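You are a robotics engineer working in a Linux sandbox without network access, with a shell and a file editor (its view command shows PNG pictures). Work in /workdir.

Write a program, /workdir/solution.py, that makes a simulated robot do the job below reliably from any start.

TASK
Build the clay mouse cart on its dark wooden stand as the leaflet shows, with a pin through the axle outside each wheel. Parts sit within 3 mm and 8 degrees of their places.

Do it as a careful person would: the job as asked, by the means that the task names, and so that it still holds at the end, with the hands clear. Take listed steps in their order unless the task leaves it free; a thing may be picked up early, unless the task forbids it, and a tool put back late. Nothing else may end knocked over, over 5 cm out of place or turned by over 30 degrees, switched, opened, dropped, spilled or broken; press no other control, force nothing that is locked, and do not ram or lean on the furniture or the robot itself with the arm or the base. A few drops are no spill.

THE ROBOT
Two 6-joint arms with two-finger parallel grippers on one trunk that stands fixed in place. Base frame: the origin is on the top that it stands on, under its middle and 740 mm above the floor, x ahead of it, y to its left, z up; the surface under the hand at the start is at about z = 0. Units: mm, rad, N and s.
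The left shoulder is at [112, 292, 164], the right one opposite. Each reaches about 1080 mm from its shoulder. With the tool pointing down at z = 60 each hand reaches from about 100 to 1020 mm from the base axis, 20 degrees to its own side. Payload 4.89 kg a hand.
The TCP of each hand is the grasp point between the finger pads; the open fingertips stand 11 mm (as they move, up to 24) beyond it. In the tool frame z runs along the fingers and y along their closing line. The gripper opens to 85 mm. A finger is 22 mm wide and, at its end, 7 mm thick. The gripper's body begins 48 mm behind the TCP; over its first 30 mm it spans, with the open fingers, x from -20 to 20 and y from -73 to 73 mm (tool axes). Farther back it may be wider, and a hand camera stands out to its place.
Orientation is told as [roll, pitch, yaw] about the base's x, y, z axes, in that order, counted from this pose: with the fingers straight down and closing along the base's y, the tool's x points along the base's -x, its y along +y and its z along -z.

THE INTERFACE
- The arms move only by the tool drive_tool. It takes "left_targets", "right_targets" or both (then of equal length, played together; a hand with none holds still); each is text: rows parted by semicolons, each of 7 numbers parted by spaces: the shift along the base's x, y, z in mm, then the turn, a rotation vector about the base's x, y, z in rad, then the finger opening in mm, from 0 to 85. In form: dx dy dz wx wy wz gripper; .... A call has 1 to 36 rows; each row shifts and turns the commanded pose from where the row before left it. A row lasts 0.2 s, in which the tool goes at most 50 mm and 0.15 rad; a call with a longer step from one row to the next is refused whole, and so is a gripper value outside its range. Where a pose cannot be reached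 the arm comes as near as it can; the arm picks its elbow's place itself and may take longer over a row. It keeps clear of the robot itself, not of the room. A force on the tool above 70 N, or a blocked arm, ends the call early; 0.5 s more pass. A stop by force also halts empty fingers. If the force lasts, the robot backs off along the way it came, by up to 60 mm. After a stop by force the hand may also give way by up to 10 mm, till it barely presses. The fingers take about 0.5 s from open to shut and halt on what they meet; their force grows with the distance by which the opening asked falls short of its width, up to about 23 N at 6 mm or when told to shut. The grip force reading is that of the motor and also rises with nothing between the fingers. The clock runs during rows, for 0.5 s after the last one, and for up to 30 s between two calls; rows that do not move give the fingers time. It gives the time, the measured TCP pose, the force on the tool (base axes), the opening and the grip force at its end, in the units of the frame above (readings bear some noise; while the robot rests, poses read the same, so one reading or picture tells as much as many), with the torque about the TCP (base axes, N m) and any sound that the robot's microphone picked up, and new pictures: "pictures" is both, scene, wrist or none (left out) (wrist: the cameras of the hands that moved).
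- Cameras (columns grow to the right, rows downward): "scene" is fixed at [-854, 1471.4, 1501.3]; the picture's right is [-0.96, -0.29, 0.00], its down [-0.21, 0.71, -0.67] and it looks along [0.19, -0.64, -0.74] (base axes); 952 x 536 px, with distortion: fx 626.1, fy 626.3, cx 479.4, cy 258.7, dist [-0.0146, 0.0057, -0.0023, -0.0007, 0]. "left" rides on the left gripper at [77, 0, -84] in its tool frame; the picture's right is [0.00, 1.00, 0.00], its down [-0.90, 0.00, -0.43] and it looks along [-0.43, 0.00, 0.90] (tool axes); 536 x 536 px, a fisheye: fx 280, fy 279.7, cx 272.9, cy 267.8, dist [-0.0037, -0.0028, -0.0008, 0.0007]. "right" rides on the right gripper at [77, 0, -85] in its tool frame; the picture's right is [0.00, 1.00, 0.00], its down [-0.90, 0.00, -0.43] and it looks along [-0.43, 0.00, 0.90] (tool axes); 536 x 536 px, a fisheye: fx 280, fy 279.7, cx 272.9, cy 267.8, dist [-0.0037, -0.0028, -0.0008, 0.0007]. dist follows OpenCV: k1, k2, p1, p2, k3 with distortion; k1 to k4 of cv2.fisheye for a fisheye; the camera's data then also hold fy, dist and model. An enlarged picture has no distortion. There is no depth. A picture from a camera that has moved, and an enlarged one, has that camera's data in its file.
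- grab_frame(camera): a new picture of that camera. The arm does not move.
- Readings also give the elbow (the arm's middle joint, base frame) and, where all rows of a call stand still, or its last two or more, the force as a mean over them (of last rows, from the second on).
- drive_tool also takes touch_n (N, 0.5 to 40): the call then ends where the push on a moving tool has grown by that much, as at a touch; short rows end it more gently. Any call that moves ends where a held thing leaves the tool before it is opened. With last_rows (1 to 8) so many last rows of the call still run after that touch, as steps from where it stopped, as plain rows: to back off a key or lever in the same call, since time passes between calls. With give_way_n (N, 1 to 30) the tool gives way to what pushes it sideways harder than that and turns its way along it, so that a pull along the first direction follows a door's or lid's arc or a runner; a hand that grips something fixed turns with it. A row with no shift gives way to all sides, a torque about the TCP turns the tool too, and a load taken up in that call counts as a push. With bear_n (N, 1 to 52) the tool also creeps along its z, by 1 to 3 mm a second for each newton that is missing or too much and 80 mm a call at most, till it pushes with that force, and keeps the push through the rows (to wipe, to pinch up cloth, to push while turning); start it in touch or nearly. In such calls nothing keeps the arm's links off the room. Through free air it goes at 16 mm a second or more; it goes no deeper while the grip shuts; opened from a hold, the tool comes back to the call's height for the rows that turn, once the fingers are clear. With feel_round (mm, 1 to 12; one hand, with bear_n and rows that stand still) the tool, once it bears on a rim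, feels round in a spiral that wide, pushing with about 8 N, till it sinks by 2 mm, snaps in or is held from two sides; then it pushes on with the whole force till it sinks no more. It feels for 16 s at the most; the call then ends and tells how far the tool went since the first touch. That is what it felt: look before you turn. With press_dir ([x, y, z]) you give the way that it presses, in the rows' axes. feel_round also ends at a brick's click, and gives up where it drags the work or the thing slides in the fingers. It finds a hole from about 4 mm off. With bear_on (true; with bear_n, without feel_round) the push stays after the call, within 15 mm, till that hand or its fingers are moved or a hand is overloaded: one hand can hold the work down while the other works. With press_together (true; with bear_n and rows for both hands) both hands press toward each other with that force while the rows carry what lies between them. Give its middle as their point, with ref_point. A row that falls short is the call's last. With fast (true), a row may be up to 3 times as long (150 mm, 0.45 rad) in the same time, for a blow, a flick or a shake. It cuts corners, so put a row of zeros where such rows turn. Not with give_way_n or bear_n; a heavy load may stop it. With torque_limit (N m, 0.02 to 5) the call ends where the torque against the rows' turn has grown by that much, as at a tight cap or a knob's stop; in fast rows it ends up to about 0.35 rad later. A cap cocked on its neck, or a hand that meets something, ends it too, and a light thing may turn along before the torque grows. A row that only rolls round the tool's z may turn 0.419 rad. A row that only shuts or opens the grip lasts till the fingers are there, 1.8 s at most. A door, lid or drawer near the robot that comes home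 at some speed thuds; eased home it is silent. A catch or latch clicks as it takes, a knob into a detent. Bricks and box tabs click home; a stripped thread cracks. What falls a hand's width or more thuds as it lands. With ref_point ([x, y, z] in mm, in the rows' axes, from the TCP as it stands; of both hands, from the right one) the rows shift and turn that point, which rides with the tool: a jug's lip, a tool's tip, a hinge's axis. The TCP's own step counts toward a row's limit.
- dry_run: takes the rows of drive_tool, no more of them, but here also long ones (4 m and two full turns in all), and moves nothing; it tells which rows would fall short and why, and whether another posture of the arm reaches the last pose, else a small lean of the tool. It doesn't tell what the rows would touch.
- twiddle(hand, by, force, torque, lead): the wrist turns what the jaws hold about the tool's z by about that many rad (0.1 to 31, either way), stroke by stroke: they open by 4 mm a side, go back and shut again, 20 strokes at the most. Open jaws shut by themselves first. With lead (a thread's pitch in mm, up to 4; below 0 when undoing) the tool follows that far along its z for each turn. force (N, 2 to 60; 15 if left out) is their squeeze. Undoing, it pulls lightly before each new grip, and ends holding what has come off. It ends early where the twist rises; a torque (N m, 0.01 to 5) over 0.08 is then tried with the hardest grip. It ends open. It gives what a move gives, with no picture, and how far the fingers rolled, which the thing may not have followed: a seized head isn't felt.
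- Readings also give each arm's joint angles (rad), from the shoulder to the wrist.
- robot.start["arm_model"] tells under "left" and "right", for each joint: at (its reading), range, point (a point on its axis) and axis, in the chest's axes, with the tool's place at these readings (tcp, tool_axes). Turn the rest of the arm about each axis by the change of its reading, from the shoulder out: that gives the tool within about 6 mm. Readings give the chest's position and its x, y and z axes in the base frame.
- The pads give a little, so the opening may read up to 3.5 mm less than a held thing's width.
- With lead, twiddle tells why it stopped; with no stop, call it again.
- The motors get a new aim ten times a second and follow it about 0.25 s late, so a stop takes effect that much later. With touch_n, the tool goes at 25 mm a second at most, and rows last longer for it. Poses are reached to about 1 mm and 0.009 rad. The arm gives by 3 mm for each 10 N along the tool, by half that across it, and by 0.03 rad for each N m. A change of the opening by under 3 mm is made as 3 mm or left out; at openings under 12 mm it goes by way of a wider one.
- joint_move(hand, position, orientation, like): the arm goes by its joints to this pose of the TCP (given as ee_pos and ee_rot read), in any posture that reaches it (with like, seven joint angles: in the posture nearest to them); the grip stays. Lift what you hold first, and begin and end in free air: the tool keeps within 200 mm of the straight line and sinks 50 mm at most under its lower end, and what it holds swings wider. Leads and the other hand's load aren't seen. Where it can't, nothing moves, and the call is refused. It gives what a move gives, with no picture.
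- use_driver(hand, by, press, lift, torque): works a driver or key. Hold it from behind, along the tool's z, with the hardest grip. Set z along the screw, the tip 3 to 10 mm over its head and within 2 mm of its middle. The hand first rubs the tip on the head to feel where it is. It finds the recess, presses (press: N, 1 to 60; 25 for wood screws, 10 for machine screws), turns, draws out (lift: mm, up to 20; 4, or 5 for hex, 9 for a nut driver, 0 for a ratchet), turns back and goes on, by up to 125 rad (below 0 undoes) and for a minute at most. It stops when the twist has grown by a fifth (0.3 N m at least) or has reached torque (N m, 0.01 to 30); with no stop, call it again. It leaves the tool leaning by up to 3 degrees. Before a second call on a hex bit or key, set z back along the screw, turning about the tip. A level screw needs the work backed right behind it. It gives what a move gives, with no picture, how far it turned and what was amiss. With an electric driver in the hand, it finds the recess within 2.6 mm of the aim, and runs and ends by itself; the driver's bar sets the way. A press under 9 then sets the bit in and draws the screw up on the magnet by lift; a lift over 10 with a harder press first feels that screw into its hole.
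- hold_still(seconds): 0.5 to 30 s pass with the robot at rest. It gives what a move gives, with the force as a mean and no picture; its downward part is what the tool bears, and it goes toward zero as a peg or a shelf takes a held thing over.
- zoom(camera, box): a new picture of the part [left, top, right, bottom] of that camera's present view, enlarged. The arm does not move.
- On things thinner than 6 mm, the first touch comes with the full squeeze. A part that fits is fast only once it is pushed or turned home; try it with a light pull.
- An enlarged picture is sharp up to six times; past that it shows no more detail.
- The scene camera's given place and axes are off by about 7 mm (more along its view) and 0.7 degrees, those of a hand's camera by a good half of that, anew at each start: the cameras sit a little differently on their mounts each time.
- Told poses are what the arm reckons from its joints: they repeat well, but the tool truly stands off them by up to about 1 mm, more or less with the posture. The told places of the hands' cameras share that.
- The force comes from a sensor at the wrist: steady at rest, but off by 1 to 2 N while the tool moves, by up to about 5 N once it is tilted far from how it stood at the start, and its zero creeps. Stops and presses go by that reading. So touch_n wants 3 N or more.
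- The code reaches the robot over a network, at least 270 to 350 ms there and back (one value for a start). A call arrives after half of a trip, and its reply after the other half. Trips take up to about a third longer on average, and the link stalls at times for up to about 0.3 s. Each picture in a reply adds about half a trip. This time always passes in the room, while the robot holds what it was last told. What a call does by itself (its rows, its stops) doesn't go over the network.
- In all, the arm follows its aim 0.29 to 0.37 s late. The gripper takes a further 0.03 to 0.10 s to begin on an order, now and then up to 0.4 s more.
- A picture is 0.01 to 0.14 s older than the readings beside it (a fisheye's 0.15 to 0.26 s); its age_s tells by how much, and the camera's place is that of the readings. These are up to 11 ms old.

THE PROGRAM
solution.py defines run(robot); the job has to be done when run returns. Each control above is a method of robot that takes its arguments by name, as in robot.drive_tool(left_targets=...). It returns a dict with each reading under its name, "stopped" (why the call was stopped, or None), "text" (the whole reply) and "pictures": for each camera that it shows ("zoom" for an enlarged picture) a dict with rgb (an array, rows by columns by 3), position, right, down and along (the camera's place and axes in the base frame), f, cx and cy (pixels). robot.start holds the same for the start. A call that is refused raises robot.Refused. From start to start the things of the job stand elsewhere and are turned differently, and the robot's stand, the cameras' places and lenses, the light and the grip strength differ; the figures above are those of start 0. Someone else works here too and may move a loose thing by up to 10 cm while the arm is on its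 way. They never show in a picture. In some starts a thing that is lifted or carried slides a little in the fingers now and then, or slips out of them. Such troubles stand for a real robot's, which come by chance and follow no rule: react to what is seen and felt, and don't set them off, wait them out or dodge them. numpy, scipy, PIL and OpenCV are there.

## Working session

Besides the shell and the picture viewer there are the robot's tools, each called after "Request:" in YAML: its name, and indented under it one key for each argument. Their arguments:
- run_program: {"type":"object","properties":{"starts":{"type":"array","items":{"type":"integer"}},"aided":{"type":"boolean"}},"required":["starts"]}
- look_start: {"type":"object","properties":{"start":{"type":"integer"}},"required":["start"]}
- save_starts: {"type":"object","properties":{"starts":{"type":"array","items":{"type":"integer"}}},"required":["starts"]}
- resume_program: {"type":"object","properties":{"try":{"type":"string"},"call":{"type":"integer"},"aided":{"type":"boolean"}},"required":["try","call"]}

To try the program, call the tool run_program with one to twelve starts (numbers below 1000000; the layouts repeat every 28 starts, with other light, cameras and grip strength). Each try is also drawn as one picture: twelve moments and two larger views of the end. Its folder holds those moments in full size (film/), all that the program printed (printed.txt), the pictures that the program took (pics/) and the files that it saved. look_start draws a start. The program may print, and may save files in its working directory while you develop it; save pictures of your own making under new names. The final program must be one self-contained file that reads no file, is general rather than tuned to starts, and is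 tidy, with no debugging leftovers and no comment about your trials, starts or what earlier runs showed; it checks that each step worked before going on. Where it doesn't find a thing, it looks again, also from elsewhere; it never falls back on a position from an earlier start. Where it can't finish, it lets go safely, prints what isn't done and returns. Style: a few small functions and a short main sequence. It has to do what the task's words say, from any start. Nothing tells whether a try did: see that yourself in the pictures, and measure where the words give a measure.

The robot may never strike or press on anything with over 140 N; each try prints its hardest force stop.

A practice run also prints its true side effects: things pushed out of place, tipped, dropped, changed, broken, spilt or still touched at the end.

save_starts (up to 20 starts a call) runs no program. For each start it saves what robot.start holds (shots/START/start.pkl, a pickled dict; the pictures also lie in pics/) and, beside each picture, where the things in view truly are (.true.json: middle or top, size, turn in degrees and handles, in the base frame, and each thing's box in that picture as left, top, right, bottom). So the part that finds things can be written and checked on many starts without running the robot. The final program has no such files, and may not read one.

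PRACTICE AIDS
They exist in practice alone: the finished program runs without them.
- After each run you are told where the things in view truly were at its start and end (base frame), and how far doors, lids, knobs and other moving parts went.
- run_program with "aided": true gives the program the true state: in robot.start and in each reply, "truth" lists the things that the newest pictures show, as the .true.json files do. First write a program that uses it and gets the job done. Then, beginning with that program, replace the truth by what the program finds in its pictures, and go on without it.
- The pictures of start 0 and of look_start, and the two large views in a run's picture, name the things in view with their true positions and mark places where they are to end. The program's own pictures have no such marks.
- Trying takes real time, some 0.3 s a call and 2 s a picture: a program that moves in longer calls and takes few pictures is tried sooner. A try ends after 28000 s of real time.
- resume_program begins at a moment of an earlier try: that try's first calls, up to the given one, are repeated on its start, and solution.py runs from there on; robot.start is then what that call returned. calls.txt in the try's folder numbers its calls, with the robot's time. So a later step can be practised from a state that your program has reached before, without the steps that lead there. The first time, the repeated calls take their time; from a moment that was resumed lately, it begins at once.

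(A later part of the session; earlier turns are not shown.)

```bash
cd /workdir; cat mk.sh; wc -l src/*; cat src/s1.py
```

```text
#!/bin/bash
# mk.sh [test script]: builds dev/core.py and solution.py
cd /workdir
cat src/s[1-9].py dev/dbg.py > dev/core.py
cat dev/core.py $1 > solution.py
  291 src/s1.py
  281 src/s2.py
  163 src/s3.py
  213 src/s4.py
  173 src/s5.py
  254 src/s6.py
 1375 total
"""Builds the clay mouse cart on its stand: body, four wheels, four pins, throne, parasol.

Every part is modelled as a few convex pieces. The same pieces are fitted to the edges in
the hand cameras' pictures and are kept clear of by the arms. Poses are 4 x 4 matrices in
mm; angles are in degrees, except for joints and twists.
"""
from dataclasses import dataclass
from itertools import combinations, product

import cv2
import numpy as np
from numpy.linalg import inv, norm
from scipy.spatial import ConvexHull
from scipy.spatial.distance import cdist
from scipy.spatial.transform import Rotation

UP = np.array([0.0, 0.0, 1.0])


class Setback(Exception):
    """An attempt has failed, and can be made again."""


# ---------------------------------------------------------------------------- geometry

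def pose(at=(0, 0, 0), x=0, y=0, z=0):
    T = np.eye(4)
    T[:3, :3], T[:3, 3] = Rotation.from_euler("xyz", [x, y, z], degrees=True).as_matrix(), at
    return T


DOWN = pose(y=180)


def twisted(twist):
    """The pose for a shift followed by a rotation vector."""
    T = np.eye(4)
    T[:3, :3], T[:3, 3] = Rotation.from_rotvec(twist[3:]).as_matrix(), twist[:3]
    return T


def twist_between(A, B):
    return np.r_[B[:3, 3] - A[:3, 3], Rotation.from_matrix(B[:3, :3] @ A[:3, :3].T).as_rotvec()]


def shifted(T, shift):
    T = T.copy()
    T[:3, 3] += shift
    return T


def moved(T, twist):
    """T shifted, and turned about its own origin: the reverse of twist_between."""
    return shifted(twisted(np.r_[0, 0, 0, twist[3:]]) @ shifted(T, -T[:3, 3]), T[:3, 3] + twist[:3])


def carry(T, points):
    return np.asarray(points) @ T[:3, :3].T + T[:3, 3]


def unit(vector):
    return vector / norm(vector)


def angle(a, b):
    return np.degrees(np.arccos(np.clip(unit(a) @ unit(b), -1, 1)))


def box(low, high, bevel=0.0):
    middle, half = np.add(high, low) / 2, np.subtract(high, low) / 2
    signs = np.array(list(product((-1, 1), repeat=3)))
    return np.vstack([middle + signs * (half - bevel * (1 - axis)) for axis in np.eye(3)])


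def lathe(profile, sides=24):
    """Points of a shape turned about z from (radius, z) pairs."""
    a = np.arange(sides) * 2 * np.pi / sides
    return np.vstack([np.c_[r * np.cos(a), r * np.sin(a), np.full(sides, z)] for r, z in profile])


def egg(middle, radii):
    a = np.linspace(0, np.pi, 11)
    return lathe(zip(np.sin(a), np.cos(a)), 16) * radii + middle


class Piece:
    """A convex solid of one colour."""

    def __init__(self, colour, *points):
        hull = ConvexHull(np.vstack(points))
        self.colour, self.points = colour, hull.points[hull.vertices]
        self.planes = np.unique(hull.equations.round(3), axis=0)
        self.faces = hull.points[hull.simplices]

    def skin(self):
        """Points along its edges, a few mm apart."""
        points = np.linspace(self.faces, np.roll(self.faces, 1, axis=1), 30).reshape(-1, 3)
        points = np.vstack([self.points, points])
        return points[np.unique(np.round(points / 5), axis=0, return_index=True)[1]]


class Solids:
    """Lists of pieces, each list at its pose, for queries on all at once."""

    def __init__(self, placed):
        planes = [piece.planes @ inv(T) for pieces, T in placed for piece in pieces]
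        self.starts = np.cumsum([0] + [len(p) for p in planes[:-1]])
        self.planes = np.float32(np.vstack(planes)).T

    def heights(self, points):
        return np.float32(points) @ self.planes[:3] + self.planes[3]

    def distance(self, points):
        return np.maximum.reduceat(self.heights(points), self.starts, axis=1).min(axis=1)

    def entry(self, eye, points):
        """Per point and piece: how far along from eye to point the ray enters it (inf: never)."""
        start = self.heights([eye]) + 0.05
        rise = self.heights(points) + 0.05 - start
        cross = -start / (rise + 1e-9)
        enter = np.maximum.reduceat(np.where(rise < 0, cross, 0), self.starts, axis=1)
        leave = np.minimum.reduceat(np.where(rise >= 0, cross, 9), self.starts, axis=1)
        return np.where(enter < leave, enter, np.inf)


# ---------------------------------------------------------------------------- the parts

def stand_pieces():
    peg = lathe([(4, 58), (4, 64), (1.7, 68.5)], 16)
    return [Piece("brown", box([-100, -85, 0], [100, 85, 15], 1.2)),
            Piece("brown", box([-28, -22, 14], [28, 22, 58], 1.2)),
            Piece("wood", peg + [20, 0, 0]), Piece("wood", peg - [20, 0, 0])]


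def body_pieces():
    """The origin is under the middle of the deck; x points to the mouse's nose."""
    axle = carry(pose(x=90), lathe([(3.4, -77), (5.95, -72.8), (5.95, 72.8), (3.4, 77)]))
    mouth = lathe([(2.3, 0)], 16)
    mouth[:, 2] = np.sqrt(6.05 ** 2 - mouth[:, 0] ** 2)
    pieces = [Piece("clay", box([-74.7, -27.7, 0], [74.7, 27.7, 12], 1.2)),
              Piece("clay", lathe([(12, 12), (10, 32.3)]) - [60, 0, 0]),
              Piece("hole", lathe([(4.2, 32.3), (4.2, 32.4)], 16) - [60, 0, 0]),
              Piece("wood", box([-13, -5, 12], [-3, 5, 20.5]), box([-11.4, -3.4, 12], [-4.6, 3.4, 24])),
              Piece("clay", egg([56.4, 0, 23.9], [23.8, 16.3, 17.6])),
              Piece("clay", egg([73.9, 0, 33.2], 12.6), egg([99.8, 0, 31.9], 2))]
    for side in (-1, 1):
        x = 46 * side
        pieces += [Piece("clay", egg([73, 11.5 * side, 46], [2.5, 7, 8])),
                   Piece("clay", box([x - 10.8, -39.8, -17], [x + 10.8, 39.8, 0], 1.4)),
                   Piece("wood", axle + [x, 0, -8.5]),
                   Piece("hole", mouth + [x, 65.4, -8.5]), Piece("hole", mouth + [x, -65.4, -8.5])]
    return pieces


def wheel_pieces():
    return [Piece("green", lathe([(27.2, -7), (29, -5.2), (29, 5.2), (27.2, 7)], 48))]


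def pin_pieces():
    """The origin is at the point."""
    return [Piece("yellow", lathe([(0.9, 0), (2.05, 4), (2.05, 18)], 16)),
            Piece("yellow", lathe([(4.3, 18), (4.3, 38)], 16)),
            Piece("yellow", lathe([(4.3, 38), (6.3, 40.5), (6.3, 53), (3.9, 56)]))]


def throne_pieces():
    """The origin is under the middle of the seat; x points forward."""
    a = np.linspace(0, np.pi, 13)
    arch = np.r_[np.c_[25 * np.cos(a), 31.6 + 20.2 * np.sin(a)], [[25, 17], [-25, 17]]]
    return [Piece("red", box([-25, -25, 0], [25, 25, 18], 1.8)),
            Piece("red", *[np.c_[np.full(len(arch), x), arch] for x in (-24.7, -17.3)]),
            Piece("hole", box([-5.25, -5.25, -0.1], [5.25, 5.25, 0]))]


def parasol_pieces():
    """The origin is at the stick's point."""
    return [Piece("wood", lathe([(1.7, 0), (4, 4.3), (4, 86.5)], 16)),
            Piece("orange", lathe([(35.1, 86.5), (36, 92), (24, 100), (7, 106)], 36)),
            Piece("orange", lathe([(7, 104), (7, 121), (3.5, 124)], 16))]


def rack_under(thing):
    """What holds a wheel or a pin that stands upright on a board, or None."""
    (x, y, z), axis = thing.middle, thing.pose[:3, 2]
    if thing.kind is WHEEL and abs(axis[2]) < 0.3 and 36 < z < 47:
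        return [Piece(None, box([-14, -31, 0], [14, 31, 26]))], pose([x, y, 0], z=np.degrees(np.arctan2(*axis[1::-1])))
    if thing.kind is PIN and axis[2] > 0.9 and 36 < z < 48:
        return [Piece(None, lathe([(14, 0), (14, 32)], 12))], pose([x, y, 0])


def fingertip(opening):
    """How far the fingers reach beyond the TCP."""
    return np.sqrt(57.5 ** 2 - (opening / 2 - 5.5) ** 2) - 33


FINGERTIPS = [Piece("finger", box([-11, 42.5, -27], [11, 49.5, 10]) * [1, side, 1]) for side in (-1, 1)]


@dataclass(eq=False)
class Grip:
    pose: np.ndarray    # of the tool, in the part's frame
    width: float
    cost: float


def grips(frame, width, reach, tilts, cost=0):
    """Grips along the frame's y, tilted about it, with the fingertips that far past its origin."""
    return [Grip(frame @ pose(y=tilt) @ pose(z=side) @ DOWN @ pose([0, 0, reach - fingertip(width)]), width, cost)
            for tilt in tilts for side in (0, 180)]


@dataclass(eq=False)
class Kind:
    name: str
    count: int
    pieces: list
    colour: str
    area: float         # of its silhouette, roughly
    twins: list         # the turns that leave it looking the same
    rests: list         # the (x, y) turns in which it lies on a flat top
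    leans: list         # other turns in which it may be found
    grips: list

    def __post_init__(self):
        self.points = np.vstack([piece.skin() for piece in self.pieces])
        self.middle = (self.points.min(axis=0) + self.points.max(axis=0)) / 2
        self.size = 2 * norm(self.points - self.middle, axis=1).max()


@dataclass(eq=False)
class Thing:
    kind: Kind
    pose: np.ndarray

    @property
    def middle(self):
        return carry(self.pose, self.kind.middle)

    @property
    def points(self):
        return carry(self.pose, self.kind.points)

    @property
    def solid(self):
        return self.kind.pieces, self.pose


ROUND = [pose(z=z) for z in range(0, 360, 15)]
STAND = Kind("stand", 1, stand_pieces(), "brown", 34000, [pose()], [(0, 0)], [], [])
BODY = Kind("body", 1, body_pieces(), "clay", 9000, [pose()], [(0, 0)], [(150, 0), (-150, 0), (180, 0)],
            grips(pose([8, 0, 6]), 56, 10, (0, 15, -15, 30, -30))
            + grips(pose([-10, 0, 6]), 56, 10, (0, 15, -15, 30, -30), cost=1)
            + grips(pose([18, 0, 6]), 56, 8, (20, 30), cost=1)
            + grips(pose([14, 0, 6], x=13), 56, 9, (0, 15, 30), cost=5)
            + grips(pose([14, 0, 6], x=-13), 56, 9, (0, 15, 30), cost=5))
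WHEEL = Kind("wheel", 4, wheel_pieces(), "green", 1600, ROUND + [T @ pose(x=180) for T in ROUND],
             [(0, 0)], [(0, 25), (0, 65), (0, 90)],
             grips(pose(x=90), 14, -17, [0]) + grips(pose(), 58, 7, (75, 90), cost=2)
             + grips(pose([0, 0, -5]), 58, -9, (35, 45), cost=3))
PIN = Kind("pin", 4, pin_pieces(), "yellow", 300, ROUND, [(0, 85)], [(0, 0), (0, 55), (0, 115)],
           grips(pose([0, 0, 44]), 12.6, 0, [0]) + grips(pose([0, 0, 44]), 12.6, -2, [20], cost=1)
           + grips(pose([0, 0, 39]), 12.6, -4, (35, 45, 55), cost=2))
THRONE = Kind("throne", 1, throne_pieces(), "red", 2800, [pose()], [(0, 0), (0, -90), (90, 0), (-90, 0)],
              [(0, 20), (0, -20), (20, 0), (-20, 0), (0, 140)],
              grips(pose([-21, 0, 40], z=90), 8, 8, (0, 20, -20, 45, -45, 90, -90))
              + grips(pose([-5, 0, 10]), 50, 4, (0, 20, -20, 45, -45, 90, -90, 135, -135, 180), cost=1))
PARASOL = Kind("parasol", 1, parasol_pieces(), "orange", 2500, ROUND, [(0, 68), (0, 135)],
               [(0, 0), (0, 90), (0, 112), (0, 157)],
               grips(pose([0, 0, 116]), 14, 4, (0, 15, 30, 45, 60))
               + grips(pose([0, 0, 52]), 8, 8, (70, 80, 90, 100, 112, 124, 135, 150), cost=1))
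KINDS = [STAND, BODY, WHEEL, PIN, THRONE, PARASOL]


@dataclass(eq=False)
class Slot:
    """Where a part belongs on its base, and the shift that takes it off there."""
    name: str
    kind: Kind
    base: Kind
    pose: np.ndarray
    way_out: np.ndarray


AXLE_ENDS = {"rear left": (-1, 1), "front left": (1, 1), "rear right": (-1, -1), "front right": (1, -1)}
SLOTS = [Slot("body", BODY, STAND, pose([0, 0, 59]), 10 * UP),
         *[Slot(f"{name} wheel", WHEEL, BODY, pose([46 * x, 49.4 * y, -8.5], x=90), np.array([0, 34.6 * y, 0]))
           for name, (x, y) in AXLE_ENDS.items()],
         *[Slot(f"{name} pin", PIN, BODY, pose([46 * x, 65.4 * y, -20.5]), 18 * UP)
           for name, (x, y) in AXLE_ENDS.items()],
         Slot("throne", THRONE, BODY, pose([-8, 0, 12]), 12 * UP),
         Slot("parasol", PARASOL, BODY, pose([-60, 0, 13]), 19.3 * UP)]
```

```bash
cd /workdir; cat src/s2.py
```

```text
# ---------------------------------------------------------------------------- seeing

# Hue and strength of a colour in the plane of log(R/G) and log(G/B), then how far each may vary.
COLOURS = {"red": (0, 1.05, 12, 0.35), "clay": (30, 0.72, 9, 0.25), "orange": (43, 0.95, 9, 0.3),
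           "yellow": (79, 1.15, 9, 0.4), "green": (150, 0.72, 20, 0.45),
           "brown": (25, 0.38, 16, 0.4), "wood": (67, 0.31, 14, 0.45), "board": (55, 0.3, 8, 0.2)}
DARKS = {"hole": 4.1, "finger": 4.9}     # the log of the brightness that they stay under
FAINT, LIKELY, SURE = 0.42, 0.62, 0.75     # shares of an outline that lie on edges


def tint(rgb):
    return -np.diff(np.log(rgb + 8), axis=-1)


class View:
    """An enlarged picture, with the hand that took it."""

    def __init__(self, picture, hand):
        self.hand, self.f, self.centre = hand, picture["f"], np.array([picture["cx"], picture["cy"]])
        self.rgb = cv2.GaussianBlur(np.float32(picture["rgb"]), (0, 0), 0.9)
        axes = Rotation.from_matrix(np.c_[picture["right"], picture["down"], picture["along"]])
        self.told = twisted(np.r_[picture["position"], axes.as_rotvec()])
        self.tool = self.gripper = None
        slopes = (np.indices(self.rgb.shape[:2]).T - self.centre) / self.f
        self.weights = np.float32(1 + (slopes ** 2).sum(axis=2)) ** -2

    @property
    def pose(self):
        return self.told @ self.hand.camera_error

    @property
    def eye(self):
        return self.pose[:3, 3]

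    def pixels(self, points):
        local = carry(inv(self.pose), points)
        return self.centre + self.f * local[..., :2] / np.maximum(local[..., 2:], 1)

    def ray(self, pixel):
        return unit(self.pose[:3, :3] @ np.r_[(pixel - self.centre) / self.f, 1])

    def scale(self, point):
        """Pixels per mm at that point."""
        return self.f / max(carry(inv(self.pose), point)[2], 20)

    def shows(self, pixels):
        return ((pixels > 6) & (pixels < len(self.rgb) - 6)).all(axis=-1)

    def likeness(self, rgb, colour):
        if colour in DARKS:
            return np.clip((DARKS[colour] - np.log(rgb + 8).mean(axis=-1)) / 0.4, 0, 1)
        a, b = np.moveaxis(tint(rgb) - self.hand.white, -1, 0)
        if colour == "table":
            return (np.hypot(a, b) < 0.16) & (rgb.min(axis=-1) > 65)
        hue, strength, hue_spread, spread = COLOURS[colour]
        off_hue = (np.degrees(np.arctan2(b, a)) - hue) / hue_spread
        return np.exp(-(off_hue ** 2 + (np.log(np.hypot(a, b) / strength + 1e-3) / spread) ** 2) / 2)

    def votes(self, points, colour):
        """For each point: 1 if it shows in that colour, -1 if in another, 0 if not at all."""
        pixels = self.pixels(points)
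        columns, rows = np.moveaxis(np.int32(np.clip(pixels, 0, len(self.rgb) - 1)), -1, 0)
        return self.shows(pixels) * np.where(self.likeness(self.rgb[rows, columns], colour) > 0.15, 1, -1)

    def blobs(self, colour):
        mask = cv2.morphologyEx(np.uint8(self.likeness(self.rgb, colour) > 0.15), cv2.MORPH_OPEN, np.ones((3, 3)))
        count, labels, stats, _ = cv2.connectedComponentsWithStats(
            cv2.morphologyEx(mask, cv2.MORPH_CLOSE, np.ones((9, 9))))
        return [np.uint8(labels == i) for i in range(1, count) if stats[i, cv2.CC_STAT_AREA] > 60]

    def centroid(self, mask):
        """The pixel of the mean ray through the mask."""
        moments = cv2.moments(mask * self.weights)
        return np.array([moments["m10"], moments["m01"]]) / max(moments["m00"], 1)


def white_of(view):
    """The tint of the pale table top."""
    pixels = view.rgb[::4, ::4].reshape(-1, 3)
    pixels = pixels[(pixels.max(axis=1) < 245) & (pixels.min(axis=1) > np.median(pixels.min(axis=1)))]
    return np.median(tint(pixels), axis=0)


def meeting_point(views, pixels):
    """Where the rays through these pixels come closest, and by how much they miss it."""
    rays = [view.ray(pixel) for view, pixel in zip(views, pixels)]
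    across = [np.eye(3) - np.outer(ray, ray) for ray in rays]
    point = np.linalg.solve(sum(across) + 1e-9 * np.eye(3), sum(a @ v.eye for a, v in zip(across, views)))
    return point, max(norm(a @ (point - v.eye)) for a, v in zip(across, views))


def outline(pieces, T, view, blockers):
    """Visible points on the pieces' silhouettes, their outward normals in the picture, their colours."""
    points, normals, owners = [], [], []
    for index, piece in enumerate(pieces):
        corners = carry(T, piece.points)
        pixels = view.pixels(corners)
        ring = cv2.convexHull(np.float32(pixels), returnPoints=False).ravel()
        ring = np.r_[ring, ring[0]]
        sides = np.diff(pixels[ring], axis=0)
        lengths = norm(sides, axis=1) + 1e-9
        run = np.r_[0, np.cumsum(lengths)]
        at = np.arange(1, run[-1], max(np.clip(1.5 * view.scale(corners[0]), 3, 8), run[-1] / 600))
        side = np.searchsorted(run, at) - 1
        points.append(np.column_stack([np.interp(at, run, corners[ring, axis]) for axis in range(3)]))
        normals.append(sides[side, ::-1] * [1, -1] / lengths[side, None])
        owners.append(np.full(len(at), index))
    points, normals, owners = np.vstack(points), np.vstack(normals), np.concatenate(owners)
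    keep = view.shows(view.pixels(points))
    points, normals, owners = points[keep], normals[keep], owners[keep]
    colours = np.array([piece.colour for piece in pieces])
    entry = Solids([(pieces, T)]).entry(view.eye, points)
    entry[np.arange(len(points)), owners] = np.inf
    keep = ~((entry < 1) | (np.isfinite(entry) & (colours[owners, None] == colours))).any(axis=1)
    keep &= blockers.entry(view.eye, points).min(axis=1) > 1
    return points[keep], normals[keep], colours[owners[keep]]


def edges(view, pixels, normals, colours, reach):
    """How far out along each normal the colour ends, and how sure that is (0 to 1)."""
    steps = np.arange(-reach - 5, reach + 6)
    at = np.float32(pixels[:, None] + normals[:, None] * steps[:, None])
    strips = cv2.remap(view.rgb, at[..., 0], at[..., 1], cv2.INTER_LINEAR, borderMode=cv2.BORDER_REPLICATE)
    like = np.zeros(strips.shape[:2])
    for colour in set(colours):
        like[colours == colour] = np.sqrt(view.likeness(strips[colours == colour], colour))
    root = np.sqrt(strips + 4)
    slope = norm(root[:, 5:-3] - root[:, 3:-5], axis=2)
    before, here, after = slope[:, :-2], slope[:, 1:-1], slope[:, 2:]
    inside = (like[:, 1:-9] + like[:, 2:-8] + like[:, 3:-7]) / 3
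    outside = (like[:, 9:-1] + like[:, 8:-2]) / 2
    merit = here / (here + 1) * inside * (1 - 0.7 * outside) * (here >= before) * (here >= after)
    steps = steps[5:-5]
    best = np.arange(len(pixels)), np.argmax(merit * np.exp(-(steps / reach) ** 2), axis=1)
    between = (before - after)[best] / (2 * (before - 2 * here + after)[best] - 1e-6)
    return steps[best[1]] + np.clip(between, -0.5, 0.5), np.minimum(merit[best] / 0.15, 1)


def edge_equations(pieces, T, view, blockers, frame, reach):
    """For each outline point: its miss in pixels, how that changes with a twist of the pieces
    (about frame) and of the camera, its weight, and whether it lies on an edge."""
    points, normals, colours = outline(pieces, T, view, blockers)
    if len(points) == 0:
        return np.zeros(0), np.zeros((0, 12)), np.zeros(0), np.zeros(0)
    scale = view.scale(points.mean(axis=0))
    span = int(np.clip(reach * scale, 3, 60))
    miss, sure = edges(view, view.pixels(points), normals, colours, span)
    seen, local = carry(inv(view.pose), points), carry(inv(frame), points)
    push = np.c_[normals, -(normals * seen[:, :2]).sum(axis=1) / seen[:, 2]] * view.f / seen[:, 2:]
    pull = push @ view.pose[:3, :3].T @ frame[:3, :3]
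    weight = sure / (1 + (3 * miss / span) ** 2) ** 2 / (2 + (0.45 * scale) ** 2)
    return miss, np.c_[pull, np.cross(local, pull), -push, -np.cross(seen, push)], weight, sure * (abs(miss) < 1 + 0.3 * scale)


def fit(kind, start, views, others, leeway=(8, 8, 8, 12, 12, 12), frame=None, calibrate=False):
    """The pose near start that puts the outline on the pictures' edges, and the share that lies on them.

    leeway tells how far start may be off, along and about the axes of frame. With calibrate, the
    error in the camera's told place is solved for as well, and the open fingertips are fitted too.
    """
    frame = pose(carry(start, kind.middle)) if frame is None else frame
    prior = (np.r_[leeway, [6, 6, 10, 0.6, 0.6, 0.6]] * np.tile(np.repeat([1, np.pi / 180], 3), 2)) ** -2
    blockers = [Solids([view.gripper, *others]) for view in views]
    solved, T, reach = np.zeros(12), start, min(3 + max(leeway[:3]) * kind.size / 200, 16)
    shown = 0
    for _ in range(30):
        H, gradient, hits = np.diag(prior), -prior * solved, []
        for view, blocker in zip(views, blockers):
            miss, J, weight, hit = edge_equations(kind.pieces, T, view, blocker, frame, reach)
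            terms = [(miss, J * np.repeat([1, calibrate], 6), weight)]
            if calibrate:
                links = Solids([(view.gripper[0][2:], view.tool)])
                miss, J, weight, _ = edge_equations(FINGERTIPS, view.tool, view, links, frame, reach)
                terms.append((miss, J * np.repeat([0, 1], 6), weight))
            for miss, J, weight in terms:
                H, gradient = H + J.T * weight @ J, gradient + J.T @ (weight * miss)
            hits += list(hit)
        if not hits:
            return start, 0
        shown = shown or len(hits)
        step = np.linalg.solve(H, gradient)
        solved += step
        T = frame @ twisted(step[:6]) @ inv(frame) @ T
        views[0].hand.camera_error = views[0].hand.camera_error @ twisted(step[6:])
        if norm(step[:3]) + norm(step[3:6]) * kind.size / 2 + norm(step[6:9]) < 0.08 * reach:
            if reach < 0.8:
                break
            reach *= 0.6
    return T, sum(hits) / max(len(hits), shown)


def silhouette(kind, T, view):
    """The pixels that the thing would cover with its main colour."""
    mask = np.zeros(view.rgb.shape[:2], np.uint8)
    for piece in kind.pieces:
        if piece.colour == kind.colour:
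            cv2.fillConvexPoly(mask, cv2.convexHull(np.int32(view.pixels(carry(T, piece.points)) + 0.5)), 1)
    return mask


def overlap(a, b):
    return cv2.countNonZero(a & b) / max(cv2.countNonZero(a | b), 1)


def sightings(kind, views):
    """The points where two views agree on a blob of the kind's colour and size, with those views and blobs."""
    seen = [[(view, mask, view.centroid(mask)) for mask in view.blobs(kind.colour)] for view in views]
    found = []
    for first, second in combinations(seen, 2):
        for both, masks, pixels in (zip(*pair) for pair in product(first, second)):
            point, miss = meeting_point(both, pixels)
            areas = [mask.sum() / view.scale(point) ** 2 / kind.area for view, mask in zip(both, masks)]
            if miss < 4 + 0.12 * kind.size and -0.2 * kind.size < point[2] < 200 and 0.3 < min(areas) < max(areas) < 3:
                found.append((miss, point, both, masks))
    return [sighting[1:] for sighting in sorted(found, key=lambda sighting: sighting[0])]


def guesses(kind, point, views, masks):
    """The poses near the point whose silhouettes best match these blobs."""
    found = []
    for (x, y), z in product(kind.rests + kind.leans, range(0, 360, 15)):
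        T = pose(point, x, y, z) @ pose(-kind.middle)
        T = shifted(T, point - meeting_point(views, [v.centroid(silhouette(kind, T, v)) for v in views])[0])
        match = np.mean([overlap(silhouette(kind, T, v), mask) for v, mask in zip(views, masks)])
        if match > 0.35 and all(abs(match - other) > 1e-3 for other, _ in found):
            found.append((match, T))
    return [T for _, T in sorted(found, key=lambda guess: -guess[0])[:6]]


def showing(views, thing):
    return [view for view in views if view.shows(view.pixels(thing.points)).mean() > 0.7]


def apart(thing, other):
    return norm(thing.middle - other.middle) > 0.3 * thing.kind.size


def recognise(kind, views, known, others):
    """Things of this kind in the views, apart from the known ones; the surest first."""
    found = []
    for point, both, masks in sightings(kind, views):
        taken = known + [thing for share, thing in found if share > SURE]
        if all(norm(thing.middle - point) > 0.3 * kind.size for thing in taken):
            for start in guesses(kind, point, both, masks):
                T, share = fit(kind, start, views, others)
                found.append((share, Thing(kind, T)))
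    things = []
    for share, thing in sorted(found, key=lambda pair: -pair[0]):
        if all(apart(thing, other) for other in known + things):
            note('seen', kind.name, thing.middle.round(1), round(angle(thing.pose[:3, 2], UP)), round(share, 2)) #DBG
            if share > LIKELY and thing.points[:, 2].min() > -5 and len(showing(views, thing)) > 1:
                things.append(thing)
    return things


def leaflet_print(views):
    """Points of the leaflet's print that both views show."""
    sift = cv2.SIFT_create(contrastThreshold=0.02)
    found = [sift.detectAndCompute(cv2.cvtColor(np.uint8(v.rgb), cv2.COLOR_RGB2GRAY), None) for v in views]
    points = []
    for best, next_best in cv2.BFMatcher().knnMatch(found[0][1], found[1][1], k=2):
        pixels = np.array([found[0][0][best.queryIdx].pt, found[1][0][best.trainIdx].pt])
        point, miss = meeting_point(views, pixels)
        if best.distance < 0.85 * next_best.distance and miss < 1.5 and 15 < point[2] < 280:
            points.append(point)
    return np.reshape(points, (-1, 3))


def leaflet_tent(views):
    """The leaflet, folded like a tent, as a solid whose front holds most of its print; or None."""
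    points, length, depth, ridge, height = leaflet_print(views), 420, 195, 153, 265
    feet = [(carry(pose(z=-turn), points) @ [1, 0, -ridge / height], turn) for turn in np.arange(-30, 30, 0.5)]
    on_front, x, turn = max(((abs(foot - x) < 3, x, turn) for foot, turn in feet for x in foot),
                            key=lambda plane: plane[0].sum(), default=(np.zeros(0), 0, 0))
    if on_front.sum() < 60:
        return None
    along = carry(pose(z=-turn), points[on_front])[:, 1]
    half = max(length - np.ptp(along) / 2, length / 2) + 3
    corners = [(dx, y, z) for y in (-half, half) for dx, z in ((0, 0), (ridge, height), (depth, 0))]
    return [Piece(None, np.array(corners))], pose(z=turn) @ pose([x, (along.min() + along.max()) / 2, 0])
```

```bash
cd /workdir; cat src/s3.py src/s4.py
```

```text
# ---------------------------------------------------------------------------- the arms

CAMERA = pose([77, 0, -84], y=-25.5) @ pose(z=90)
FISHEYE_F, FISHEYE_CENTRE, FISHEYE_SIZE = 280, np.array([273, 268]), 536
UPPER_ARM, FOREARM, WRIST_ASIDE, WRIST_AHEAD, HAND_LENGTH = 425, 392.2, 134, 100, 242
JOINT_RANGES = np.array([[-2.9, 2.9], [-1.0, 1.9], [0.2, 2.76], [-1.1, 4.7], [0.35, 2.8], [-2.95, 2.95]])
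TRAVEL_HEIGHT, CLUTTER_HEIGHT = 135, 90

# The table, the camera mast, the walls ahead and on the right, and the shelves on the right wall.
ROOM = [Piece(None, box(low, high)) for low, high in (
    ([-900, -900, -900], [900, 1200, 0]), ([-160, -60, 0], [110, 60, 130]), ([-200, -40, 0], [40, 40, 1500]),
    ([700, -900, 0], [1200, 1200, 1500]), ([-900, -1200, 0], [900, -690, 1500]),
    ([-900, -900, 345], [900, -487, 490]), ([-900, -900, 345], [900, -525, 670]), ([-900, -900, 670], [900, -487, 1500]))]
UNSEEN = [Piece(None, box([520, -200, 0], [900, 500, 280]))]    # kept out of till the leaflet is found


def gripper_pieces(opening):
    """What hides things from a camera."""
    y, tip = opening / 2, fingertip(opening)
    finger = [box([-11.3, y - 1.1, tip - 38], [11.3, y + 6.8, tip + 0.4]),
              box([-7.5, y + 6, tip - 45], [7.5, y + 13.5, tip - 6]),
              np.r_[box([-15, y - 1, tip - 50], [15, y + 33, tip - 38]), box([-20, 5, -95], [20, 72, -65])]]
    return [Piece(None, points * [1, side, 1]) for points in finger for side in (-1, 1)] + [
        Piece(None, box([-20, -30, -95], [20, 30, -47]))]


def gripper_balls(opening):
    """Rows of x, y, z and radius that fill the gripper and its camera."""
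    y, tip = opening / 2, fingertip(opening)
    pad = [(x, y + 3.2, tip - z, 3.5) for x in (-7.5, 0, 7.5) for z in (3.5, 9, 15, 22, 30)]
    back = [(0, y + 6.5, tip - z, 6.5) for z in (13, 22, 31, 40)] + [(x, y + 10, tip - 9.5, 3.5) for x in (-4, 4)]
    links = [np.linspace((x, y + 7, tip - 47, 8), (x * 1.8, 13, -80, 9), 4) for x in (-6, 6)] + [
        np.linspace((x, y + 25, tip - 52, 9), (x, 62, -68 - 0.27 * opening, 9), 4) for x in (-5, 5)]
    finger = np.vstack([pad, back, *links, (0, 8, -69, 22), (0, 20, -92, 25)])
    trunk = [(0, 0, z, 42) for z in (-125, -160, -200)] + [(-42, 0, -100, 25), (55, 0, -112, 14), (81, 0, -99, 24)]
    return np.vstack([finger, finger * [1, -1, 1, 1], trunk])


def ball_gap(these, those):
    return (cdist(these[:, :3], those[:, :3]) - these[:, 3:] - those[:, 3]).min()


def straight(A, B, step):
    """Poses evenly spaced on the way from A to B."""
    twist = twist_between(A, B)
    count = int(max(norm(twist[:3]) / step, norm(twist[3:]) / 0.12)) + 1
    return [moved(A, twist * t) for t in np.arange(1, count + 1) / count]


@dataclass(eq=False)
class Load(Thing):
    """A part between the fingers; its pose is in the tool's frame."""
    grasped: np.ndarray     # its pose as the fingers closed, or since it last slid
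    width: float
    origin: np.ndarray      # where it was picked up
    tries: int = 0


class Hand:
    """One arm with its gripper and camera."""

    def __init__(self, robot, name):
        self.robot, self.name, self.reading = robot, name, robot.start
        self.side = 1 if name == "right" else -1
        self.shoulder = np.array([60, -420 * self.side, 164])
        self.home = pose([400, -260 if name == "right" else 620, 330]) @ DOWN
        self.pose, self.opening = self.measured(), 85
        self.mounts, self.camera_error, self.white = [], np.eye(4), np.zeros(2)
        self.load = None
        self.parked = np.vstack([self.chain(self.joints(self.home))[1], [*self.home[:3, 3] + 70 * UP, 110]])

    def measured(self):
        return pose(self.reading[f"{self.name}_ee_pos"], *np.degrees(self.reading[f"{self.name}_ee_rot"])) @ DOWN

    def width(self):
        return self.reading[f"{self.name}_width"]

    def force(self):
        return np.array(self.reading[f"{self.name}_wrist_force"])

    def joints(self, T):
        """The joint angles for a tool pose, elbow up, or None if it is out of reach."""
        x, y, z = T[:3, 3] - HAND_LENGTH * T[:3, 2] - self.shoulder
        if np.hypot(x, y) < WRIST_ASIDE + 15:
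            return None
        pan = np.arctan2(y, x) - self.side * np.arcsin(WRIST_ASIDE / np.hypot(x, y))
        c, s = np.cos(pan), np.sin(pan)
        M = np.array([[c, s, 0], [-s, c, 0], [0, 0, 1]]) @ T[:3, :3] * [-1, 1, -1]
        pitch = np.arctan2(M[0, 2], M[2, 2])
        out, up = c * x + s * y - WRIST_AHEAD * np.cos(pitch), z + WRIST_AHEAD * np.sin(pitch)
        bend = np.arccos(np.clip((out ** 2 + up ** 2 - UPPER_ARM ** 2 - FOREARM ** 2) / (2 * UPPER_ARM * FOREARM), -1, 1))
        lift = np.arctan2(out, up) - np.arctan2(FOREARM * np.sin(bend), UPPER_ARM + FOREARM * np.cos(bend))
        q = np.array([pan, lift, bend, lift + bend - pitch, np.arccos(M[1, 2]), np.arctan2(M[1, 0], M[1, 1])])
        return q if ((q > JOINT_RANGES[:, 0]) & (q < JOINT_RANGES[:, 1])).all() else None

    def chain(self, q):
        """The tool's pose at these joint angles, and balls that fill the arm from its foot on."""
        pan, lift, bend, pitch = q[0], q[1], q[1] + q[2], q[1] + q[2] - q[3]
        aside = np.array([0, self.side, 0])
        elbow = UPPER_ARM * np.array([np.sin(lift), 0, np.cos(lift)])
        knuckle = elbow + FOREARM * np.array([np.sin(bend), 0, np.cos(bend)])
        wrist = knuckle + WRIST_ASIDE * aside + WRIST_AHEAD * np.array([np.cos(pitch), 0, -np.sin(pitch)])
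        links = [(-130 * UP, 0 * UP, 65, 3), (70 * aside, 138 * aside, 65, 2), (138 * aside, elbow + 138 * aside, 52, 8),
                 (elbow + 20 * aside, elbow + 150 * aside, 60, 3), (elbow + 7 * aside, knuckle + 7 * aside, 42, 9),
                 (knuckle - 15 * aside, knuckle + WRIST_ASIDE * aside, 46, 4), (wrist, wrist, 62, 1)]
        balls = np.vstack([np.linspace([*a, radius], [*b, radius], count) for a, b, radius, count in links])
        base = pose(self.shoulder, z=np.degrees(pan))
        balls[:, :3] = carry(base, balls[:, :3])
        turn = Rotation.from_euler("YXZ", [pitch, q[4] - np.pi / 2, q[5]]).as_rotvec()
        return base @ twisted(np.r_[wrist, turn]) @ DOWN @ pose([0, 0, HAND_LENGTH]), balls

    def swing(self, A, B):
        """Tool poses on the way from A to B at even joint speeds, or None."""
        start, end = self.joints(A), self.joints(B)
        if start is None or end is None:
            return None
        for count in range(1, 200):
            poses = [A] + [self.chain(q)[0] for q in np.linspace(start, end, count + 1)[1:]]
            steps = np.array([twist_between(a, b) for a, b in zip(poses, poses[1:])])
            if norm(steps[:, :3], axis=1).max() < 44 and norm(steps[:, 3:], axis=1).max() < 0.14:
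                return poses[1:]

    def drive(self, poses, **options):
        """Goes through the poses and comes to rest; tells whether the last was reached."""
        poses = [self.pose] + list(poses) + [poses[-1]]
        rows = [" ".join(f"{value:.5f}" for value in [*twist_between(a, b), self.opening])
                for a, b in zip(poses, poses[1:])]
        for first in range(0, len(rows), 36):
            targets = {f"{self.name}_targets": ";".join(rows[first:first + 36])}
            self.reading = self.robot.drive_tool(**targets, **options)
            if self.reading["stopped"]:
                break
        self.pose = self.measured()
        return not self.reading["stopped"] and self.is_at(poses[-1])

    def is_at(self, T):
        short = twist_between(self.pose, T)
        return norm(short[:3]) < 8 and norm(short[3:]) < 0.1

    def slide(self, T, step=25, **options):
        return self.drive(straight(self.pose, T, step), **options)

    def set_opening(self, opening):
        self.opening = float(np.clip(opening, 0, 85))
        self.reading = self.robot.drive_tool(**{f"{self.name}_targets": f"0 0 0 0 0 0 {self.opening:.1f}"})

    def photo(self, point, size):
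        """An enlarged picture of that many mm around the point."""
        local = carry(inv(self.pose @ CAMERA @ self.camera_error), point)
        depth = max(local[2], 0.3 * norm(local))
        corners = (local[:2] + np.array([[-1, -1], [1, -1], [1, 1], [-1, 1]]) * size / 2) / depth
        slopes = norm(corners, axis=1, keepdims=True) + 1e-9
        u, v = np.clip(FISHEYE_CENTRE + FISHEYE_F * corners * np.arctan(slopes) / slopes, 0, FISHEYE_SIZE).T
        left, top = min(max(u[0], u[3]), FISHEYE_SIZE - 30), min(max(v[0], v[1]), FISHEYE_SIZE - 30)
        window = [left, top, max(min(u[1], u[2]), left + 30), max(min(v[2], v[3]), top + 30)]
        view = View(self.robot.zoom(camera=self.name, box=[round(x) for x in window])["pictures"]["zoom"], self)
        self.mounts.append(twist_between(CAMERA, inv(self.measured()) @ view.told))
        mount = np.mean(self.mounts, axis=0)
        self.pose = view.tool = view.told @ inv(moved(CAMERA, mount))
        view.gripper = gripper_pieces(self.width()), view.tool
        return view



# ---------------------------------------------------------------------------- the bench

SIGHT_LINES = [pose(z=z) @ pose(y=-lean) @ pose(z=-z) for lean in (24, 36, 10) for z in range(30, 390, 40)]
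REGIONS = [(350, 140), (370, -100), (350, 380), (480, -290), (250, -260), (520, -140), (220, 440), (480, 520),
           (190, 80), (330, 620), (590, -420)]
WAYPOINTS = [[pose([x, y, 330]) @ DOWN] for x, y in ((420, 140), (420, -80), (340, 60))]
TABLE = np.mgrid[140:701:10, -460:741:10, 0:1].T[0]
BOARD_TOP = 12


class Bench:
    """The hands, and what they have seen on the table."""

    def __init__(self, robot):
        self.hands = self.right, self.left = Hand(robot, "right"), Hand(robot, "left")
        self.leaflet, self.boards, self.racks, self.things = (UNSEEN, pose()), [], [], []
        self.tried = []     # tool poses that have had their chance
        self.setback = None
        self.bare, self.boarded = np.zeros((2, *TABLE.shape[:2]))    # votes for each point of TABLE
        self.regions = [np.array([x, y, 30]) for x, y in REGIONS]

    def other(self, hand):
        return self.left if hand is self.right else self.right

    def nearer_hand(self, point):
        return self.right if point[1] < -130 else self.left

    def free_hand(self, point):
        hand = self.nearer_hand(point)
        return self.other(hand) if hand.load else hand

    def known(self, kind):
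        return [thing for thing in self.things if thing.kind is kind]

    def around(self, *but):
        return [(ROOM, pose()), self.leaflet, *self.racks] + [t.solid for t in self.things if t not in but]

    def repeats(self, T):
        return sum(norm(twist_between(T, U) * [1, 1, 1, 40, 40, 40]) < 15 for U in self.tried if norm(T - U) < 15)

    def clearance(self, hand, T, solids, opening):
        """The least gap between the arm at that tool pose and anything else, itself included."""
        q = hand.joints(T)
        if q is None:
            return -np.inf
        arm, gripper = hand.chain(q)[1], gripper_balls(opening)
        gripper[:, :3] = carry(T, gripper[:, :3])
        balls = np.vstack([gripper, arm[5:]])
        spare = np.where(norm(balls[:, :3] - T[:3, 3], axis=1) > 100, 6, 0)
        return min((solids.distance(balls[:, :3]) - balls[:, 3] - spare).min(),
                   ball_gap(gripper, arm[:22]) - 22, ball_gap(balls, self.other(hand).parked) - 10)

    def route(self, hand, goal):
        """Tool poses that lead up and over everything, and those from there down to the goal; or None."""
        solids, opening = Solids(self.around()), hand.width()
        held = np.zeros((0, 3)) if hand.load is None else hand.load.points[::4]

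        def gap(T):
            return min(self.clearance(hand, T, solids, opening), solids.distance(carry(T, held)).min(initial=99))

        def lowest(T):
            return carry(T, np.vstack([gripper_balls(opening)[:, :3], held]))[:, 2].min()

        def raised(T, height):
            lift = max(height - lowest(T), 0)
            ways = np.array([UP, [-0.5, 0, 1], [0, 0.5, 1], [0, -0.5, 1]])
            tops = (shifted(T, lift * part * way) for part in (1, 0.75, 0.5, 0.25) for way in ways)
            return next((top for top in tops if all(gap(U) > min(gap(T) - 1, 6) for U in straight(T, top, 15))), T)

        for height, via in product((TRAVEL_HEIGHT, 2 * TRAVEL_HEIGHT), ([], *WAYPOINTS, [hand.home])):
            stops = [raised(hand.pose, height), *via, raised(goal, height)]
            needed = min(4, gap(stops[0]) - 1, gap(stops[-1]) - 1)
            floor = min(CLUTTER_HEIGHT, lowest(stops[0]) - 5, lowest(stops[-1]) - 5)
            swings = list(map(hand.swing, stops, stops[1:]))
            if all(swings) and all(lowest(T) > floor and gap(T) > needed for swing in swings for T in swing):
                return straight(hand.pose, stops[0], 30) + sum(swings, []), straight(stops[-1], goal, 30)

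    def follow(self, hand, route):
        if route is None:
            raise Setback(f"there is no way for the {hand.name} hand")
        over, down = route
        if not (hand.drive(over) and (np.allclose(over[-1], down[-1], atol=0.01) or hand.drive(down, touch_n=10))):
            self.tried.append(down[-1])
            raise Setback(f"the {hand.name} hand did not get through")

    def park(self, hand):
        if not hand.is_at(hand.home):
            self.follow(hand, self.route(hand, hand.home))

    def travel(self, hand, goal):
        self.park(self.other(hand))
        self.follow(hand, self.route(hand, goal))

    def outlook(self, hand, point, distance, heading, taken):
        """A route to where the camera sees the point along a line well apart from those taken, or None."""
        def novelty(line):
            return min([angle(line[:3, 2], view.eye - point) for view in taken] + [38])

        solids, screen = Solids(self.around()), Solids([self.leaflet])
        for line, turn in product(sorted(SIGHT_LINES, key=novelty, reverse=True), (0, 45, -45, 90, -90)):
            eye = point + distance * line[:3, 2]
            T = moved(pose(eye, y=8.5, z=heading + turn), twist_between(pose(), line) / 2) @ DOWN @ pose(-CAMERA[:3, 3])
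            in_sight = screen.entry(eye, [point]).min() > 0.8
            if novelty(line) > 12 and in_sight and not self.repeats(T) and self.clearance(hand, T, solids, 85) > 12:
                route = self.route(hand, T)
                if route:
                    return route

    def look(self, hand, point, size, headings=(0, 0, 0)):
        """Pictures of that many mm around the point, one for each heading of the tool."""
        views = []
        self.park(self.other(hand))
        for heading in headings:
            route = self.outlook(hand, point, 135 + size / 2, heading, views)
            if route:
                self.follow(hand, route)
                if hand.opening < 85:
                    hand.set_opening(85)
                views.append(hand.photo(point, size))
        return views

    def calibrate(self, hand):
        """Finds the stand and, from it, how the hand's camera truly sits."""
        for point in [stand.middle for stand in self.known(STAND)] + self.regions:
            views = self.look(hand, point, 400, headings=(0, 90, -90, 0))
            hand.white = white_of(views[0]) if views else hand.white
            for start in (T for sighting in sightings(STAND, views) for T in guesses(STAND, *sighting)[:1]):
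                hand.camera_error = pose()
                start = start if start[0, 0] < 0 else start @ pose(z=180)
                T, share = fit(STAND, shifted(start, (1 - start[2, 3]) * UP), views, [],
                               leeway=(10, 10, 1, 0.05, 0.05, 10), calibrate=True)
                note('calibrate', hand.name, len(views), euler(T), euler(hand.camera_error), round(share, 2)) #DBG
                if share > SURE:
                    self.things = [Thing(STAND, T)]
                    return
        raise Setback("the stand is not in sight")

    def find_leaflet(self, hand):
        """Returns two pictures that show the leaflet, if there are such."""
        for x, y in ((410, 140), (340, 140), (410, 0), (340, 280)):
            views = []
            for aside in (-70, 70):
                self.travel(hand, pose([x, y + aside, 370], y=-22) @ DOWN)
                views.append(hand.photo(carry(hand.pose @ CAMERA, [0, -60, 300]), 520))
            if leaflet_tent(views):
                return views
        raise Setback("the leaflet is not in sight")

    def get_bearings(self):
        self.things = []
        views = self.find_leaflet(self.right)
        self.leaflet = leaflet_tent(views)
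        for hand in (self.right, self.left):
            self.calibrate(hand)
        self.leaflet = leaflet_tent(views) or self.leaflet
        note('leaflet', carry(self.leaflet[1], self.leaflet[0][0].points).round().tolist()) #DBG

    def track(self, thing, views, **options):
        """Fits a thing anew; returns how much of its outline shows."""
        T, share = fit(thing.kind, thing.pose, views, self.sight_blockers(thing, views), **options)
        note('  track', thing.kind.name, euler(T), 'by', twist_between(thing.pose, T)[:3], round(share, 2)) #DBG
        if share > FAINT:
            thing.pose = T
        return share

    def sight_blockers(self, thing, views):
        load = views[0].hand.load
        held = [] if load is None else [(load.kind.pieces, views[0].tool @ load.pose)]
        return self.around(thing)[1:] + held

    def search_next(self, point):
        self.regions.insert(0, np.r_[point[:2], 30])

    def map_table(self, views):
        """Notes where the table is bare, and where the boards lie."""
        for view in views:
            self.bare = np.clip(self.bare + view.votes(TABLE, "table"), -3, 3)
            self.boarded = np.clip(self.boarded + view.votes(TABLE + BOARD_TOP * UP, "board"), -3, 3)
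        solid = cv2.morphologyEx(np.uint8(self.boarded > 0), cv2.MORPH_OPEN, np.ones((3, 3)))
        count, labels = cv2.connectedComponents(solid)
        areas = [np.float32(TABLE[labels == label, :2]) for label in range(1, count)]
        self.boards = [Piece(None, carry(pose([x, y, 0], z=turn), box([-a / 2 - 6, -b / 2 - 6, 0], [a / 2 + 6, b / 2 + 6, BOARD_TOP])))
                       for (x, y), (a, b), turn in (cv2.minAreaRect(area) for area in areas if len(area) > 50)]

    def scan(self, hand, point, size):
        """Brings up to date what is known of the things around the point."""
        views = self.look(hand, point, size)
        self.map_table(views)
        shares = {thing: self.track(thing, views, leeway=(4, 4, 4, 8, 8, 8))
                  for thing in self.things if len(showing(views, thing)) > 1}
        doubted = [thing for thing in shares if shares[thing] <= LIKELY]
        self.things = [thing for thing in self.things if thing not in doubted]
        for kind in KINDS:
            missing = kind.count - len(self.known(kind))
            if missing:
                self.things += recognise(kind, views, self.known(kind), self.around()[1:])[:missing]
        for thing in doubted:
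            alike = self.known(thing.kind)
            if len(alike) < thing.kind.count and all(apart(thing, other) for other in alike):
                if shares[thing] > FAINT:
                    self.things.append(thing)
                else:
                    self.search_next(thing.middle)
        for rack in filter(None, map(rack_under, self.things)):
            self.racks = [old for old in self.racks if norm(old[1][:3, 3] - rack[1][:3, 3]) > 15] + [rack]

    def search(self):
        """Scans the region that is next in turn."""
        point = self.regions.pop(0)
        self.regions.append(point)
        self.scan(self.free_hand(point), point, 420)
```

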